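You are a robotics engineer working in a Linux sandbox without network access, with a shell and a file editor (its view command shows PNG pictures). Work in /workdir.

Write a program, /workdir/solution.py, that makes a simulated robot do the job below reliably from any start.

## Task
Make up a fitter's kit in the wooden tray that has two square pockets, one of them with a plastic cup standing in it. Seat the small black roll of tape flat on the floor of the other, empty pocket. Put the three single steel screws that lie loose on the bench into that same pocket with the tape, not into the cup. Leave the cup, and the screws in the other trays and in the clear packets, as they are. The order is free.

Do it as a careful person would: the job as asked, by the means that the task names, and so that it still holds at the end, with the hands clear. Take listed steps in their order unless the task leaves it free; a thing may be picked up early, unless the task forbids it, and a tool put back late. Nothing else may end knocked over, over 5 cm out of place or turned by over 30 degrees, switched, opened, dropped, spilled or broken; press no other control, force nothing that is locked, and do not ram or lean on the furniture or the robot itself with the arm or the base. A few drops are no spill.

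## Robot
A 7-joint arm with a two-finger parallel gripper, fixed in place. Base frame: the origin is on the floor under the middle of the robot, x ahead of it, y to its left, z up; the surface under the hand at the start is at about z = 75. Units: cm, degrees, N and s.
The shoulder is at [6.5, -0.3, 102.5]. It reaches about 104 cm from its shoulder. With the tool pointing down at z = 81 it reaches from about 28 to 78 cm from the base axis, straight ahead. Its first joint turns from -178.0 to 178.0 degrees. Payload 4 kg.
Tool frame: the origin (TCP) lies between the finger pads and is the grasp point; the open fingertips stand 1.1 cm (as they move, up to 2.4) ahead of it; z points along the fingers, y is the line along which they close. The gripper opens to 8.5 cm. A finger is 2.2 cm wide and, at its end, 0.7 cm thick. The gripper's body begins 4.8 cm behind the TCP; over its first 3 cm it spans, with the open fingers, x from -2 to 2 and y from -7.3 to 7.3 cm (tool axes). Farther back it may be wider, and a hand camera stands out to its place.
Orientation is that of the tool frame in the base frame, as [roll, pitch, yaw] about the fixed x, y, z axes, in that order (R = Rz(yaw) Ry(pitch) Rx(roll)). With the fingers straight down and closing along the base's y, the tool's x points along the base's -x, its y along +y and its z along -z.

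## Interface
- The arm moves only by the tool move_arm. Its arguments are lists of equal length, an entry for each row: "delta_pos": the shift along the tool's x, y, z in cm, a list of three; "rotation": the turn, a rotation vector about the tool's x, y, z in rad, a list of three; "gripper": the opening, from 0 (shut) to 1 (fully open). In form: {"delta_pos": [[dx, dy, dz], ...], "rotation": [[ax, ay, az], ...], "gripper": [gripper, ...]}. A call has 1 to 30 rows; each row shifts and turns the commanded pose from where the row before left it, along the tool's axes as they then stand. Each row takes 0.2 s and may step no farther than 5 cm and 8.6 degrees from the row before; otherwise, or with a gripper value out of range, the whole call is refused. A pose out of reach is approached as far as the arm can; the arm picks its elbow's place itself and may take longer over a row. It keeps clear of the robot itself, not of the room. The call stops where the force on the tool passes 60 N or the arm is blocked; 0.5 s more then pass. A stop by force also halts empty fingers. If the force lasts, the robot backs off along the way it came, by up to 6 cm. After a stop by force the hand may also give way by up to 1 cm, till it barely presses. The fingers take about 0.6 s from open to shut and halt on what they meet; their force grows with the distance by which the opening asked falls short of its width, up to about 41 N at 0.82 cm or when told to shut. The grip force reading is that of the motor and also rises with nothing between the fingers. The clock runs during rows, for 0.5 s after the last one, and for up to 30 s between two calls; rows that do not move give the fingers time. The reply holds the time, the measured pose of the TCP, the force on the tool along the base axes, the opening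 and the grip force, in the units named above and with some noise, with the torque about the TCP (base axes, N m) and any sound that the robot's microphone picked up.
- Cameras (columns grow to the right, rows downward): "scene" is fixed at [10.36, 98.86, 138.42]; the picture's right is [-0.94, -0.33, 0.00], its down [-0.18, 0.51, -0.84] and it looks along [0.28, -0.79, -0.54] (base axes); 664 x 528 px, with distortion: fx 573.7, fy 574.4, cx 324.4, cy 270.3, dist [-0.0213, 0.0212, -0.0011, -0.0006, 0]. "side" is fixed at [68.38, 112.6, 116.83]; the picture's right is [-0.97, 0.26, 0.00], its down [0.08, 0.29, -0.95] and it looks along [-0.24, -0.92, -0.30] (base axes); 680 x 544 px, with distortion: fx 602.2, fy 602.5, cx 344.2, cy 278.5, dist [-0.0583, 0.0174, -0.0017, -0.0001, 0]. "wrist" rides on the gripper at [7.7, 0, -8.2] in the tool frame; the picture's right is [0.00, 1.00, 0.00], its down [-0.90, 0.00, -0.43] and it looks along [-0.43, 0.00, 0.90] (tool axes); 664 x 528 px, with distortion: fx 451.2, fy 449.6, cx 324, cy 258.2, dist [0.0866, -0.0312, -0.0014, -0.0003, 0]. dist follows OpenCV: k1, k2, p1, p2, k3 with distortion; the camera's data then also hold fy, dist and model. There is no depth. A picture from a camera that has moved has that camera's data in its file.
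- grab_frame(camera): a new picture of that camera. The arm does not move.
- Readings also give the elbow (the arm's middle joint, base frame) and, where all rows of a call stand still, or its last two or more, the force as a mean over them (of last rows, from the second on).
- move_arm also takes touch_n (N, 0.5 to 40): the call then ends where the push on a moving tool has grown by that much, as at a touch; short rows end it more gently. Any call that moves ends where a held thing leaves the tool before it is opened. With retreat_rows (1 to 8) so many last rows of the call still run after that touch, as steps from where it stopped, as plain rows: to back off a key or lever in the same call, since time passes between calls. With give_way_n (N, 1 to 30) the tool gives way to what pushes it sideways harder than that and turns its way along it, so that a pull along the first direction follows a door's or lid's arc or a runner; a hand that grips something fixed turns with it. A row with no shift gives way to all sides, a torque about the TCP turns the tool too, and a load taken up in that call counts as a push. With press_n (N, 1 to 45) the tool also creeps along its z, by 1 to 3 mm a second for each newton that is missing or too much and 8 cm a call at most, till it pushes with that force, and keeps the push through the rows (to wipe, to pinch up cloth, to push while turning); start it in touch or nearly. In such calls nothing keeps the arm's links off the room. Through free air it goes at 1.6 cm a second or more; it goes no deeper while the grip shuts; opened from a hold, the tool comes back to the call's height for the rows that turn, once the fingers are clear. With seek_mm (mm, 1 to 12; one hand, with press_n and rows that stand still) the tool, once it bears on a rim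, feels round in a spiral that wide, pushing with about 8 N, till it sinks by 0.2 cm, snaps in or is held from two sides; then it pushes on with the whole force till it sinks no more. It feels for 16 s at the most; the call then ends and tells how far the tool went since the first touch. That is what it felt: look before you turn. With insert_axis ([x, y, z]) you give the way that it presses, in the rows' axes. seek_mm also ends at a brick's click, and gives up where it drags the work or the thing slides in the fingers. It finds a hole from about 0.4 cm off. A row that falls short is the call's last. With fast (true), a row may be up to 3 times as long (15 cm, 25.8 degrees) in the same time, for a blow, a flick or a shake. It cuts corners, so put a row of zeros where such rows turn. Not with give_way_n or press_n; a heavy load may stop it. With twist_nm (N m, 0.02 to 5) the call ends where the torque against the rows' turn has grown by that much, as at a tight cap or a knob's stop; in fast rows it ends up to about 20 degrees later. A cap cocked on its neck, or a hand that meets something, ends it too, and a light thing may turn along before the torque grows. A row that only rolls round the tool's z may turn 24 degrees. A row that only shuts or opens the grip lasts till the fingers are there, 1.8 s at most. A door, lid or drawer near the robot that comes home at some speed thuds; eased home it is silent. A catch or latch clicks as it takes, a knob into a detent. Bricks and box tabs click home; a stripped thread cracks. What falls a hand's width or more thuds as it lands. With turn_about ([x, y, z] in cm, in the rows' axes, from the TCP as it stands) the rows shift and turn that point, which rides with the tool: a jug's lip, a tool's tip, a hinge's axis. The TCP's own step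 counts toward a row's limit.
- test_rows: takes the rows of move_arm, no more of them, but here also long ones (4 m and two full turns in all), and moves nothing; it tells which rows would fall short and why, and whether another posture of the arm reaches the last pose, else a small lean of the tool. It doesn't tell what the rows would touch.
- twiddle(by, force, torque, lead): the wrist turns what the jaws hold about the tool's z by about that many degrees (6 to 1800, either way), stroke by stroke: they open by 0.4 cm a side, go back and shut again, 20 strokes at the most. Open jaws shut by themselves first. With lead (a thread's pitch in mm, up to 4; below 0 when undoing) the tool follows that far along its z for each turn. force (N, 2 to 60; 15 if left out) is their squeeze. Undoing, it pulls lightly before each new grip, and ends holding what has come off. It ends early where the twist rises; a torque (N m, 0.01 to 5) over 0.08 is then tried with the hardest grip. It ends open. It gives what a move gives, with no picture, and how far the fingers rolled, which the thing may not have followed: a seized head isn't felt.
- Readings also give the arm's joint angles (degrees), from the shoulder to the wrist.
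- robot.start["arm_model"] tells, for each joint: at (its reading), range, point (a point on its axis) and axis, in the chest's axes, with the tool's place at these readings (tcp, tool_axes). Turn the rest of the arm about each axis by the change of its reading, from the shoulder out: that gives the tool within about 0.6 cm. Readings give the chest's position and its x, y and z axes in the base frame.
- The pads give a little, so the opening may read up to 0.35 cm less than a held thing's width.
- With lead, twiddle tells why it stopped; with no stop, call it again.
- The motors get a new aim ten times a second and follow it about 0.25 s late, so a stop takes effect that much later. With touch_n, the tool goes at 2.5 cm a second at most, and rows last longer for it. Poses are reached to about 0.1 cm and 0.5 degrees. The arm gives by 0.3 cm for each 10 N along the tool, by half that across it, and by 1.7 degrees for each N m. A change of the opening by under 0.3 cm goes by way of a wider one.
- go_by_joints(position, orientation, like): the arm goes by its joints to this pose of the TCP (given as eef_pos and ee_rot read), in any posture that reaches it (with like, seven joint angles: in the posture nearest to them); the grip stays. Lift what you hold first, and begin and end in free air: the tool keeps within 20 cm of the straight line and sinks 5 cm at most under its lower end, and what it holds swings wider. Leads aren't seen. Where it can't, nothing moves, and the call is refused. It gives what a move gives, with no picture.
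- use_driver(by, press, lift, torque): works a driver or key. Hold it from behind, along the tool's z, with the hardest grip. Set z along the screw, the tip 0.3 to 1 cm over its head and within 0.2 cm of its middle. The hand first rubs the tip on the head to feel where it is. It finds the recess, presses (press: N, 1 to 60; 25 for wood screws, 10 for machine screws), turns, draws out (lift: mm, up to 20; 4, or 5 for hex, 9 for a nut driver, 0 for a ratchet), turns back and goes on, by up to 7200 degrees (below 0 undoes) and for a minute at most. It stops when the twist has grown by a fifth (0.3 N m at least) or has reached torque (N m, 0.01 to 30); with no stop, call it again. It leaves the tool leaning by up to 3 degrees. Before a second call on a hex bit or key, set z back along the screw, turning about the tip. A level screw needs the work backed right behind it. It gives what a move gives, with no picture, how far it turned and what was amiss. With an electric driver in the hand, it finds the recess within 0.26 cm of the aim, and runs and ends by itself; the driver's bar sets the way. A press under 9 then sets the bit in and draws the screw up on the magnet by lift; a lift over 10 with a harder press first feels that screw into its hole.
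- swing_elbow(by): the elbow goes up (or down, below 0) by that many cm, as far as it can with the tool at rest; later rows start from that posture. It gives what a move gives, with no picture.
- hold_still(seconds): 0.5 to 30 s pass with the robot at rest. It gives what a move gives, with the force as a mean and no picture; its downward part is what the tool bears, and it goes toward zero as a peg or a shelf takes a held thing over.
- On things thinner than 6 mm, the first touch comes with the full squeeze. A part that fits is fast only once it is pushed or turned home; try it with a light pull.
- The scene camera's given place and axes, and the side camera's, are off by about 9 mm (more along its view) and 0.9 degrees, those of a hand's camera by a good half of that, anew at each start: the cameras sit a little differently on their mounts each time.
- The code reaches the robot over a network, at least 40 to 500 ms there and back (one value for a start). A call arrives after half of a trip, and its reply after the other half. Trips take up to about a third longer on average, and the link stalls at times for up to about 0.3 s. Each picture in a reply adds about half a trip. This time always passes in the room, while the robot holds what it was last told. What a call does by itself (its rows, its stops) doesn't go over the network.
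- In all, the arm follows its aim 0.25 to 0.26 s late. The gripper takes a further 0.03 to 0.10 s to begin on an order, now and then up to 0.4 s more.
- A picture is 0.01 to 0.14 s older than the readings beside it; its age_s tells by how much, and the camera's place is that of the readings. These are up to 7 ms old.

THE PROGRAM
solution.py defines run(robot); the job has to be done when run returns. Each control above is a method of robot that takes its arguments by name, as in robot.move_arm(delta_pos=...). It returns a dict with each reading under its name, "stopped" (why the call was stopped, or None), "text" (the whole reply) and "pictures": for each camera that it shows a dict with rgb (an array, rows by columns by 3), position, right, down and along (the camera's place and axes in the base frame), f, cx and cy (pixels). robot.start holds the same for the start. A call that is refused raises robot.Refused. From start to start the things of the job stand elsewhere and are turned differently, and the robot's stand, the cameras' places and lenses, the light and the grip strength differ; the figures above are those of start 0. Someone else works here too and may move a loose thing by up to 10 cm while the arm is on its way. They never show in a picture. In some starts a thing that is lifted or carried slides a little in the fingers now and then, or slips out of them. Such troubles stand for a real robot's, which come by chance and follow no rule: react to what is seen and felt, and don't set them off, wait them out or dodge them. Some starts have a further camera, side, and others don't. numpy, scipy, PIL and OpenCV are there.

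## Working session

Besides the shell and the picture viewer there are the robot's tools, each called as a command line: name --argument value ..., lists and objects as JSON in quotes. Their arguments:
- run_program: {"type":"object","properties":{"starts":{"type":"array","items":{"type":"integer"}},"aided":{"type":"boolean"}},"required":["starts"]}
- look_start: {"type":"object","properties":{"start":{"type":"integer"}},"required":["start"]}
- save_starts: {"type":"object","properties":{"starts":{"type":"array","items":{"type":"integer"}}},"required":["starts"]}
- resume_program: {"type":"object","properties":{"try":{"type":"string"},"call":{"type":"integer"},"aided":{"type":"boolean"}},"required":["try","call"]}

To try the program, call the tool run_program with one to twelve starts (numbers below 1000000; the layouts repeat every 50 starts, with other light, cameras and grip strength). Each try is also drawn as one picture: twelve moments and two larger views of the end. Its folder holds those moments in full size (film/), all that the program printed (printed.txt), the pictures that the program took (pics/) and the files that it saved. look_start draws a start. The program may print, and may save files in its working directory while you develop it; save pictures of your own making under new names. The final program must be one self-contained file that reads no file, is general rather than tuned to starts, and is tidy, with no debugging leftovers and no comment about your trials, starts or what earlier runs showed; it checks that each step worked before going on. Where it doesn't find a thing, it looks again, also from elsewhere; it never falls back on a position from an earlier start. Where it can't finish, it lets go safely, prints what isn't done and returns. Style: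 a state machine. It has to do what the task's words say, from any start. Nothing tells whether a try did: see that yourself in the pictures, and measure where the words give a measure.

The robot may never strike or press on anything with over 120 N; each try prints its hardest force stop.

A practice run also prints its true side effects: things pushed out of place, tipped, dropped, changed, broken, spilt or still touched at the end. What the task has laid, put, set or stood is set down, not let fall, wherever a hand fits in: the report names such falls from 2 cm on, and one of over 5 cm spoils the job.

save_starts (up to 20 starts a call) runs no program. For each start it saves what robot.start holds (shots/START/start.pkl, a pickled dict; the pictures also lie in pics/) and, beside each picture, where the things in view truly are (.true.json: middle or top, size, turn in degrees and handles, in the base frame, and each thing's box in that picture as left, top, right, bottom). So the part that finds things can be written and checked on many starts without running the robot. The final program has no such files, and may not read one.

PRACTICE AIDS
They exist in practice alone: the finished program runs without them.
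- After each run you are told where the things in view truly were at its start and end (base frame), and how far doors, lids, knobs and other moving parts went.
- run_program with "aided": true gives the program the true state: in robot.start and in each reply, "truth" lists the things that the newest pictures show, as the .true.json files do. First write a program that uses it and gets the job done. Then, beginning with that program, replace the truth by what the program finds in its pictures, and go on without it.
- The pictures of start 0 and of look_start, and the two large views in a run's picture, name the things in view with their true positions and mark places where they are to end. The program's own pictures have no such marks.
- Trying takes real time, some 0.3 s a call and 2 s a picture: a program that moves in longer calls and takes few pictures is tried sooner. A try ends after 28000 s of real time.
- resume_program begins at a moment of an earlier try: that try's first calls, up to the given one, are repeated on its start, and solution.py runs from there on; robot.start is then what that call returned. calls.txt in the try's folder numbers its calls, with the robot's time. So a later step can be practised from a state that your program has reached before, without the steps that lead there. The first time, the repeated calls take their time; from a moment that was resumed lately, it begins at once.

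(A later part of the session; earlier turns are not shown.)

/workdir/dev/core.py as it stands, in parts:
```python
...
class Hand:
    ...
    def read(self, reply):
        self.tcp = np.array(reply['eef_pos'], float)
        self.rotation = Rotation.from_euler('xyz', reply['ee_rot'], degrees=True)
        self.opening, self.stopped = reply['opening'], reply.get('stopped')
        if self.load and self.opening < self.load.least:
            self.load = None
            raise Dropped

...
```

```bash
cd /workdir; sed -n 520,1100p dev/core.py
```

```text
    def feel(self, pose, step):
        """Go gently toward the pose and stop at a touch."""
        self.send([pose], step, touch_n=2.5)

    def rise(self, z):
        """Bring the fingertips up to z, drawing in as far as the reach asks."""
        if self.tip[2] < z - 0.3:
            tcp = self.tcp + (z - self.tip[2]) * UP
            while stretch((tcp, self.rotation)) > LONGEST_STRETCH and radius(place_of(tcp)) > 40:
                tcp -= point(0.5 * turn(bearing(place_of(tcp))), 0)
            self.move((tcp, self.rotation), step=2.5)

    def swing(self, pose, step=4.0):
        """Go to the pose on an arc round the base."""
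        start, end = (np.array([radius(place_of(p)), bearing(place_of(p)), p[2]]) for p in (self.tcp, pose[0]))
        facing = Slerp([0, 1], Rotation.concatenate([self.rotation, pose[1]]))
        count = int(abs(end[1] - start[1]) / 10) + 1
        stages = [(start + (end - start) * share, facing(share)) for share in np.linspace(0, 1, count + 1)[1:]]
        self.move(*[(point(polar(r, b), z), rotation) for (r, b, z), rotation in stages], step=step)

    def unfold(self, pose):
        """Go to the pose with the elbow up and the last joint in the middle of its range."""
        try:
            self.read(self.robot.go_by_joints(
                position=pose[0].tolist(), orientation=pose[1].as_euler('xyz', degrees=True).tolist(),
                like=[float(bearing(place_of(pose[0]))), 15, 0, 85, 0, 55, 0]))
        except self.robot.Refused:
            self.swing(pose)

    def set_opening(self, opening):
        self.asked = opening
        self.send([(self.tcp, self.rotation)], 1, rests=2)

    def take(self, grip, lenient):
        """Shut the fingers, and tell whether what they hold has the right width."""
        self.set_opening(grip.hold)
        self.load = grip if (grip.least if lenient else grip.sound) < self.opening < grip.most else None
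        return self.load is not None

    def release(self):
        """Open a little, and wait till the fingers have done so."""
        self.load, self.asked = None, self.load.release
        self.send([(self.tcp + 0.1 * UP, self.rotation)], 1, rests=2)
        for _ in range(3):
            if self.opening < self.asked - 0.15:
                self.read(self.robot.hold_still(seconds=0.5))

    def look(self):
        """Let the arm settle and take a picture."""
        self.read(self.robot.hold_still(seconds=0.8))
        picture = self.robot.grab_frame(camera='wrist')['pictures']['wrist']
        return View(picture, self.tcp, self.rotation, self.opening, self.mount)


# ---------------------------------------------------------------- the job

class Job:
    def __init__(self, robot):
        self.hand = Hand(robot)
        self.level = ROUGH_LEVEL
        self.first_views = {}       # station -> the first view from there
        self.tray = None
        self.pocket_plan = None     # the pocket as it was last seen from above
        self.tape_spot = None       # where in the pocket the tape is seated
        self.screws_in_pocket = 0
        self.left_inside = False    # whether the last thing left the fingers deep in the pocket
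        self.sightings = []         # where the kind of thing that is next may lie, the best first
        self.in_vain = []           # places where it was sought in vain, once for each time
        self.losses = []            # places where one went missing
        self.target = self.target_view = self.missed_at = None
        self.obstacles = None       # points on what stands up round the target
        self.bad_ground = []        # points over spots there where the fingertips met something else, or nothing
        self.tilt = self.tape_offset = 0
        self.searches = self.misses = self.drags = self.balks = self.hindrances = 0

    def run(self):
        state = self.survey
        for _ in range(250):
            try:
                state = state()
            except Dropped:
                state = self.after_drop
            except (Hindered, self.hand.robot.Refused):
                state = self.after_hindrance
            if state is None:
                break
        self.finish()

    @property
    def tape_is_next(self):
        return self.tape_spot is None

    @property
    def touched(self):
        """Whether the fingers have been at the target already."""
        return self.misses > 0 or self.drags > 0

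    def in_tray_frame(self, place):
        return (place - self.tray.place) / turn(self.tray.heading)

    def in_pocket(self, place, margin=0.0):
        local = self.in_tray_frame(place)
        return max(abs(local.real), abs(local.imag)) < POCKET_HALF + margin

    def in_tray(self, place, margin=0.0):
        local, wall = self.in_tray_frame(place), WALL + margin
        return -POCKET_HALF - wall < local.real < TRAY_BACK + wall and abs(local.imag) < POCKET_HALF + wall

    def hand_is_inside(self):
        return self.in_pocket(place_of(self.hand.tip), -1) and self.hand.tip[2] < self.level + RIM_HEIGHT - 1.5

    def pocket_pose(self, along, height, tilt, opening):
        """A pose on the tray's middle line; along counts from the pocket's middle toward the cup."""
        place = self.tray.place + along * turn(self.tray.heading)
        way = bearing(self.tray.place)
        heading = way + wrap(self.tray.heading - way, 90)
        return tip_pose(place, self.level + height, lean(heading, tilt), opening)

    def pocket_tilt(self, along):
        """The least tilt with which the hand gets in and out of the pocket there."""
        for tilt in range(6, 32):
            if stretch(self.pocket_pose(along, CARRY_HEIGHT, tilt, 1.8)) <= LONGEST_STRETCH:
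                return tilt
        raise Hindered

    def pinch_room(self, place, heading):
        """The room that the fingers have at the ends of a screw that lies so."""
        pose = tip_pose(place, self.level - 0.2, lean(heading + 90, 0), SCREW_GRIP.round)
        return finger_room(self.obstacles, [pose], SCREW_GRIP.round)

    def drag_pose(self, lane, along, height):
        """The shut fingertips, with the edge that draws the target so far beyond it."""
        place, to_middle = self.target.place, FINGER_HALF_WIDTH * turn(lane.tilt)
        rotation = lean(lane.heading, lane.tilt, 180 if abs(lane.heading - bearing(place)) > 90 else 0)
        return tip_pose(place + (along + to_middle.real) * turn(lane.heading), self.level + height + to_middle.imag,
                        rotation, SHUT)

    def list_lanes(self):
        """The lanes that the hand reaches, that keep off the tray, and that bring a far screw nearer."""
        place, lanes = self.target.place, []
        for heading in bearing(place) + np.arange(-180, 180, 15):
            tilt = least_tilt(place + 3 * turn(heading), self.level + HOVER_HEIGHT, heading)
            for length in np.unique(np.clip(radius(place) - 68.5, [2.5, 4, 5.5], 8)):
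                start, end = place + 3 * turn(heading), place - length * turn(heading)
                if (tilt is not None and radius(end) < max(68, radius(place) - 0.65 * length)
                        and not self.in_tray(start, 2) and not self.in_tray(end, 2)):
                    lanes.append(Lane(heading, length, tilt))
        return lanes

    def lane_cost(self, lane):
        """Grows with lack of room on the way and at the end, with distance, and toward the bench's front edge."""
        stages = [(2.4, 2)] + [(along, -0.2) for along in np.linspace(2.4, 0.6 - lane.length, 6)]
        end = self.target.place - (lane.length - 0.3) * turn(lane.heading)
        on_the_way = finger_room(self.obstacles, [self.drag_pose(lane, *stage) for stage in stages], SHUT)
        at_the_end = np.mean([self.pinch_room(end, lane.heading + lie) for lie in (45, 90, 135)])
        lack = 2 * (AMPLE_ROOM - on_the_way) ** 2 + (AMPLE_ROOM - at_the_end)
        toward_edge = max(min(self.target.place.real, FRONT_STRIP) - end.real, 0)
        return lack + (lane.length + max(radius(end) - 66, 0)) / 30 + toward_edge / 4

    def update_tray(self, view, turned_by=8):
        tray = follow_tray(view, self.level, self.tray, turned_by)
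        if tray.score > 0.55:
            self.tray = tray

    def go_over(self, pose, opening=FULL_OPENING):
        self.hand.rise(self.level + AIM_HEIGHT)
        self.hand.asked = opening
        self.hand.swing(pose)

    def visit(self, stations):
        """Take a view from each station."""
        self.hand.rise(self.level + 22)
        self.hand.asked, views = FULL_OPENING, {}
        for station in stations:
            distance, way, height, tilt, spin = station
            pose = point(polar(distance, way), ROUGH_LEVEL + height), lean(way, tilt, spin)
            if not views:
                self.hand.unfold(pose)
            self.hand.swing(pose)
            views[station] = self.hand.look()
            self.first_views.setdefault(station, views[station])
        return views

    def detect(self, view, bounds=None, **options):
        """Sightings of the kind of thing that is next, as far as they can be meant."""
        if self.tape_is_next:
            found = find_tapes(view, self.level + TAPE_HEIGHT - 0.1, bounds)
        else:
            found = [s for s in find_screws(view, self.level + 0.1, bounds, **options) if not self.in_tray(s.place)]
        return [s for s in found if radius(s.place) > NEAREST_RADIUS
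                and least_tilt(s.place, self.level + LOOK_HEIGHT, bearing(s.place)) is not None]

    def recognise(self, view, expected):
        """What a close view shows at or near the expected place, or None. A screw that has moved needn't be lone."""
        off = lambda sighting: abs(sighting.place - expected.place)

        def plausible(reach, likely, sure, **options):
            return [s for s in self.detect(view, around(expected.place, 12), **options)
                    if off(s) < reach and s.score > (likely if off(s) < 0.8 else sure)]

        if self.tape_is_next:
            return min(plausible(12, 0.45, 0.6), key=off, default=None)
        found = plausible(3 if expected.fresh else 12, 0.15, 0.22)
        if not found and (expected.fresh or self.touched):
            found = plausible(3 if self.touched else 0.8, 0.09, 0.16, lone=False)[:1]
        return min(found, key=off, default=None)

    def new_screws(self, views):
        """Bars that have turned up near a loss. Two views must agree, and the poorer one gives the score."""
        found = [(station, sighting) for station, view in views.items() if self.first_views[station] is not view
                 for place in self.losses
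                 for sighting in self.detect(view, around(place, 11), earlier=self.first_views[station])]
        return [a._replace(score=min(a.score, b.score))
                for (here, a), (there, b) in combinations(found, 2) if here != there and abs(a.place - b.place) < 0.6]

    def trust(self, sighting):
        """A sighting's score, weighed by whether it is new and by what was tried there."""
        return sighting.score + 0.05 * sighting.fresh - 0.12 * sum(abs(sighting.place - p) < 1 for p in self.in_vain)

    def list_sightings(self, views):
        found = [sighting for view in views.values() for sighting in self.detect(view)]
        if not self.tape_is_next:
            found += self.new_screws(views)
        least = (0.66 if self.tape_is_next else 0.3) - 0.05 * min(self.searches, 2)
        self.sightings = []
        for sighting in sorted(found, key=self.trust, reverse=True):
            if self.trust(sighting) > least and all(abs(sighting.place - s.place) > 1.2 for s in self.sightings):
                self.sightings.append(sighting)

    # The states.

    def survey(self):
        """Look the bench over, calibrate the camera, and find the tray and the tape."""
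        for stations in (OVERVIEW + SLANTED, FARTHER):
            self.visit(stations)
            self.level, agreeing = calibrate(list(self.first_views.values()), self.hand.mount)
            self.tray = find_tray(self.first_views.values(), self.level)
            if self.tray and agreeing > 100:
                self.list_sightings(self.first_views)
                return self.choose
        print('The tray with the cup was not found.')
        return None

    def search(self):
        """Look for the next thing afresh, from more stations if that was in vain before."""
        if self.searches == 4:
            return None
        self.searches += 1
        self.list_sightings(self.visit(OVERVIEW + SLANTED + (FARTHER if self.searches > 1 else [])))
        return self.choose

    def choose(self):
        """Take the best sighting as the target, unless the kit is complete."""
        if not self.tape_is_next and self.screws_in_pocket == SCREW_COUNT:
            return None
        if not self.sightings:
            return self.search
        self.target, self.bad_ground = self.sightings.pop(0), []
        self.misses = self.drags = self.balks = 0
        return self.inspect

    def inspect(self):
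        """Measure the target from close above."""
        expected, way = self.target, bearing(self.target.place)
        if self.tape_is_next and self.in_pocket(expected.place):
            return self.check_pocket
        if self.misses > 5 or self.drags > 9:
            self.in_vain += [expected.place] * 2
            return self.choose
        place, z = expected.place - 2 * turn(way), self.level + LOOK_HEIGHT
        tilt = least_tilt(place, z, way, 20 if radius(place) > 40 else 8)
        self.go_over(tip_pose(place, z, lean(way, tilt or 0), FULL_OPENING))
        self.target_view = self.hand.look()
        nearest = self.recognise(self.target_view, expected)
        if nearest:
            self.target = nearest._replace(fresh=expected.fresh)
            self.sightings = [s for s in self.sightings if abs(s.place - nearest.place) > 1.2]
            if abs(nearest.place - expected.place) > 5:
                return self.inspect
        elif not (expected.fresh and expected.score > 0.21) or self.touched:
            self.in_vain.append(expected.place)
            if not expected.fresh:
                self.losses.append(expected.place)
            return self.search if self.touched else self.choose
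        return self.size_up

    def size_up(self):
        """See what stands round the target, and decide how to take it."""
        place, own_size = self.target.place, TAPE_RADIUS + 1 if self.tape_is_next else 1.3
        points = find_obstacles(self.target_view, self.first_views.values(), self.level, place)
        self.obstacles = np.vstack([points[np.abs(place_of(points) - place) > own_size], *self.bad_ground])
        if self.tape_is_next:
            return self.grip_tape
        too_far = least_tilt(place, self.level + HOVER_HEIGHT, bearing(place)) != 0
        awkward = self.missed_at is not None and abs(place - self.missed_at) < 1
        cramped = self.pinch_room(place, self.target.heading) < LEAST_ROOM
        return self.drag_screw if (too_far or awkward or cramped) and self.drags < 7 else self.pinch_screw

    def grip_tape(self):
        """Grip the roll from outside, tilted as the hand will be in the pocket.

        The ways round with the most room come first, and each miss tries another.
        """
        place, way = self.target.place, bearing(self.target.place)

        def pose_for(heading, tilt, height):
            return tip_pose(place + 0.5 * turn(heading), self.level + height, lean(heading, tilt), 2 * TAPE_RADIUS)

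        def room(option):
            return finger_room(self.obstacles, [pose_for(*option, height) for height in (0.8, 2, 3)], TAPE_GRIP.round)

        options = [(way + swerve, least_tilt(place, self.level + HOVER_HEIGHT, way + swerve, self.pocket_tilt(0)))
                   for swerve in (0, -45, 45, -80, 80)]
        options = sorted([(heading, tilt) for heading, tilt in options if tilt is not None], key=room, reverse=True)
        if not options:
            self.in_vain += [place] * 2
            return self.choose
        options = [option for option in options if room(option) > LEAST_ROOM] or options
        heading, self.tilt = options[self.misses % len(options)]
        pose_at = lambda height: pose_for(heading, self.tilt, height)
        self.hand.asked = TAPE_GRIP.round
        self.hand.move(pose_at(HOVER_HEIGHT))
        self.hand.feel(pose_at(0.8), 0.5)
        astride = self.hand.tcp[2] < pose_at(1.3 + 0.3 * self.misses)[0][2]
        return self.lift(astride and self.hand.take(TAPE_GRIP, self.misses > 2), TAPE_GRIP, pose_at(HOVER_HEIGHT))

    def pinch_screw(self):
        """Feel for the ground and pinch the screw from end to end, which needs only a light grip."""
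        place, way = self.target.place, bearing(self.target.place)
        tilt = least_tilt(place, self.level + HOVER_HEIGHT, way) or 0
        rotation = lean(way, tilt, wrap(self.target.heading + 90 - way, 180))
        pose_at = lambda height: tip_pose(place, self.level + height, rotation, SCREW_GRIP.round)
        self.hand.asked = SCREW_GRIP.round
        self.hand.move(pose_at(HOVER_HEIGHT))
        self.hand.feel(pose_at(0.8), 0.5)
        if not self.hand.stopped:
            self.hand.feel(pose_at(-0.8), 0.2)
        grounded = self.hand.tip[2] < self.level + (1.2 if self.target.fresh else 0.5) + 0.03 * tilt
        if grounded and (self.misses or self.hand.tip[2] > self.level + 0.12):
            self.hand.set_opening(2.1)      # off whatever lies beside the screw
            self.hand.feel((self.hand.tcp - 0.4 * UP, self.hand.rotation), 0.1)
        held = grounded and self.hand.take(SCREW_GRIP, self.misses > 2)
        self.missed_at = None if held else place
        return self.lift(held, SCREW_GRIP, pose_at(HOVER_HEIGHT))

    def lift(self, held, grip, pose):
        """Come up with the thing, or without it to try again."""
        if not held:
            self.misses += 1
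            self.hand.set_opening(grip.round)
        self.hand.move(pose, step=1.5)
        return self.carry if held else self.inspect

    def drag_screw(self):
        """Draw a screw along a free lane with the shut fingertips, to open ground where the upright hand reaches."""
        hand, place, lanes = self.hand, self.target.place, self.list_lanes()
        self.drags, self.missed_at = self.drags + 1, None
        if not lanes:
            return self.pinch_screw
        costs = rate_lanes(self.target_view, self.level, place, lanes) + [self.lane_cost(lane) for lane in lanes]
        lane = lanes[np.argmin(costs)]
        pose_at = lambda height: self.drag_pose(lane, 1.8, height)
        ahead, rotation, hand.asked = turn(lane.heading), pose_at(0)[1], SHUT
        hand.move(pose_at(HOVER_HEIGHT))
        hand.feel(pose_at(0.8), 0.5)
        if not hand.stopped:
            hand.feel(pose_at(-0.8), 0.2)
        if hand.stopped and hand.tcp[2] < pose_at(0.5)[0][2]:
            hand.send([(hand.tcp - point((lane.length + 1.2) * ahead, 0), rotation)], 0.6, press_n=2, touch_n=12)
            self.target = self.target._replace(place=place - lane.length * ahead, fresh=False)
        else:
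            self.bad_ground.append(point(place_of(hand.tip) + circle(0.7), self.level + 1))
        hand.move((hand.tcp + point(0.6 * ahead, 2), rotation), step=1.5)
        return self.inspect

    def release_spot(self):
        """Where along the tray the fingertips let go: the tape toward the near wall, the screws away from the tape."""
        if self.tape_is_next:
            return np.clip(-1.3 - self.tape_offset, -1.5, 0.5)
        return 2.9 - 0.2 * self.screws_in_pocket if self.tape_spot.real < 1 else -1.2

    def carry(self):
        """Carry the thing low, round the base, to just short of the tray and then above it."""
        hand, opening = self.hand, self.hand.opening
        self.tape_offset = -0.5
        needed = self.pocket_tilt(max(self.release_spot(), 0))
        self.tilt = max(needed, min(self.tilt, 22)) if self.tape_is_next else needed
        gate = self.pocket_pose(-12, CARRY_HEIGHT, self.tilt, opening)
        hand.rise(self.level + CARRY_HEIGHT)
        way = bearing(place_of(hand.tip))
        hand.move((point(polar(radius(place_of(gate[0])), way), gate[0][2]), lean(way, self.tilt)), step=3.5)
        hand.swing(gate, step=3.5)
        return self.aim

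    def aim(self):
        """Make sure of where the tray is, and of how the tape sits in the fingers."""
        hand = self.hand
        hand.move(self.pocket_pose(-11, AIM_HEIGHT, 35, hand.opening), step=3)
        view = hand.look()
        tray = follow_tray(view, self.level, self.tray)
        if tray.score < (0.4 if self.balks else 0.55) or abs(tray.place - self.tray.place) > 2.5:
            hand.move(self.pocket_pose(-8 - 2 * self.balks, 22 + 3 * self.balks, 38, hand.opening))
            self.update_tray(hand.look(), 60)
            self.balks += 1
            return self.aim if self.balks < 4 else None
        self.tray = tray
        if self.tape_is_next:
            tip = place_of(hand.tip)
            for tape in find_tapes(view, hand.tip[2] + 0.9, around(tip, 4.5))[:1]:
                self.tape_offset = ((tape.place - tip) / turn(tray.heading)).real
        return self.set_down

    def set_down(self):
        """Go down into the pocket till something touches, and let go there."""
        hand, along = self.hand, self.release_spot()
        self.tilt = max(self.tilt, self.pocket_tilt(along))
        opening = hand.opening
        pose_at = lambda height: self.pocket_pose(along, height, self.tilt, opening)
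        clearance = 0.8 if self.tape_is_next else 0.15 + FINGER_HALF_WIDTH * np.sin(np.radians(self.tilt))
        way_in = ([(0, CARRY_HEIGHT), (0.8 * along, 5.9)] if self.tape_is_next
                  else [(-2, CARRY_HEIGHT - 0.5), (-1, 5), (0.8 * along, 4)])
        hand.move(*[self.pocket_pose(*spot, self.tilt, opening) for spot in way_in], step=2.2)
        hand.feel(pose_at(FLOOR_HEIGHT + clearance), 0.5)
        short = hand.tip[2] - (self.level + FLOOR_HEIGHT + clearance)
        self.left_inside = self.hand_is_inside()
        if short > 1.1 + 0.6 * self.balks or not self.left_inside:
            self.balks += 1
            hand.move(pose_at(CARRY_HEIGHT), step=2)
            return self.aim if self.balks < 4 else None
        hand.release()
        hand.move(pose_at(CARRY_HEIGHT), step=2)
        return self.check_pocket

    def check_pocket(self):
        """Look into the pocket: is the tape flat on its floor, and has the screw come in?

        One screw can hide another, so a screw also counts if the fingers felt it till they were deep in the pocket.
        """
        self.go_over(self.pocket_pose(-1.5, LOOK_HEIGHT + 1, max(30, self.pocket_tilt(0)), FULL_OPENING))
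        view, floor, brought_tape = self.hand.look(), self.level + FLOOR_HEIGHT, self.tape_is_next
        self.update_tray(view)
        plan = Plan(view, floor + 0.2, 14, around(0, 6), self.tray)
        earlier, self.pocket_plan = self.pocket_plan, plan
        tapes = find_tapes(view, floor + TAPE_HEIGHT, around(self.tray.place, 6.5))
        seated = [tape for tape in tapes if tape.score > 0.6 and self.in_pocket(tape.place, -2)]
        self.tape_spot = self.in_tray_frame(seated[0].place) if seated else None
        if not brought_tape:
            inside = np.maximum(np.abs(plan.places.real), np.abs(plan.places.imag)) < POCKET_HALF - 0.2
            if not self.left_inside and new_bar_map(plan, earlier)[inside].max() < 0.13:
                return self.search
            self.screws_in_pocket, self.searches = self.screws_in_pocket + 1, 0
        if not seated:
            return self.search
        if not self.left_inside:
            print(f'Not set down: {"the tape" if brought_tape else "a screw"} slipped and fell into the pocket.')
        if brought_tape:
            self.in_vain, self.losses, self.searches = [], [], 0
            self.list_sightings(self.first_views)
        return self.choose

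    def after_drop(self):
        """Look for what has slipped out, beginning below the fingers."""
        place, self.in_vain, self.searches = place_of(self.hand.tip), [], 0
        self.losses.append(place)
        self.left_inside = self.hand_is_inside()
        self.hand.rise(self.level + CARRY_HEIGHT)
        if self.in_pocket(place, 2):
            return self.check_pocket
        if not self.tape_is_next:
            return self.search
        self.target, self.misses, self.balks = Sighting(place, 0, 1), 0, 0
        return self.inspect

    def after_hindrance(self):
        """Get clear and take up the job again."""
        self.hindrances += 1
        if self.hindrances > 4:
            return None
        self.hand.rise(self.level + LOOK_HEIGHT)
        if self.tray is None:
            return self.survey
        return self.carry if self.hand.load else self.search

    def finish(self):
        """Put back what is still held, take the hand clear, and tell what isn't done."""
        hand = self.hand
        try:
            if hand.load:
                place, way = self.target.place, bearing(self.target.place)
                rotation = lean(way, least_tilt(place, self.level + AIM_HEIGHT, way) or 0)
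                self.go_over(tip_pose(place, self.level + AIM_HEIGHT, rotation, hand.opening), hand.asked)
                hand.feel(tip_pose(place, self.level, rotation, hand.opening), 0.4)
                hand.release()
            hand.rise(self.level + 22)
        except (Dropped, Hindered, hand.robot.Refused):
            print('The hand could not be taken clear.')
        if self.tape_is_next:
            print('Not done: the tape is not seated in the pocket.')
        if self.screws_in_pocket < SCREW_COUNT:
            print(f'Not done: only {self.screws_in_pocket} of {SCREW_COUNT} screws are in the pocket.')


def run(robot):
    Job(robot).run()
```

```bash
cd /workdir; cp dev/core.py solution.py; cp dev/core.py dev/final_e75b0262.py; md5sum solution.py; python -m pyflakes solution.py 2>&1 | head; python -c "import ast;ast.parse(open('solution.py').read())"; awk 'length>120' solution.py | wc -l; grep -n -i -E "open\(|truth|pickle|debug|trial|start [0-9]" solution.py; ls runs | tail -3
```

```text
e75b0262db9de1b0c042c6785166b512  solution.py
python3.13: No module named pyflakes
0
042_start652
042_start697
042_start698
```

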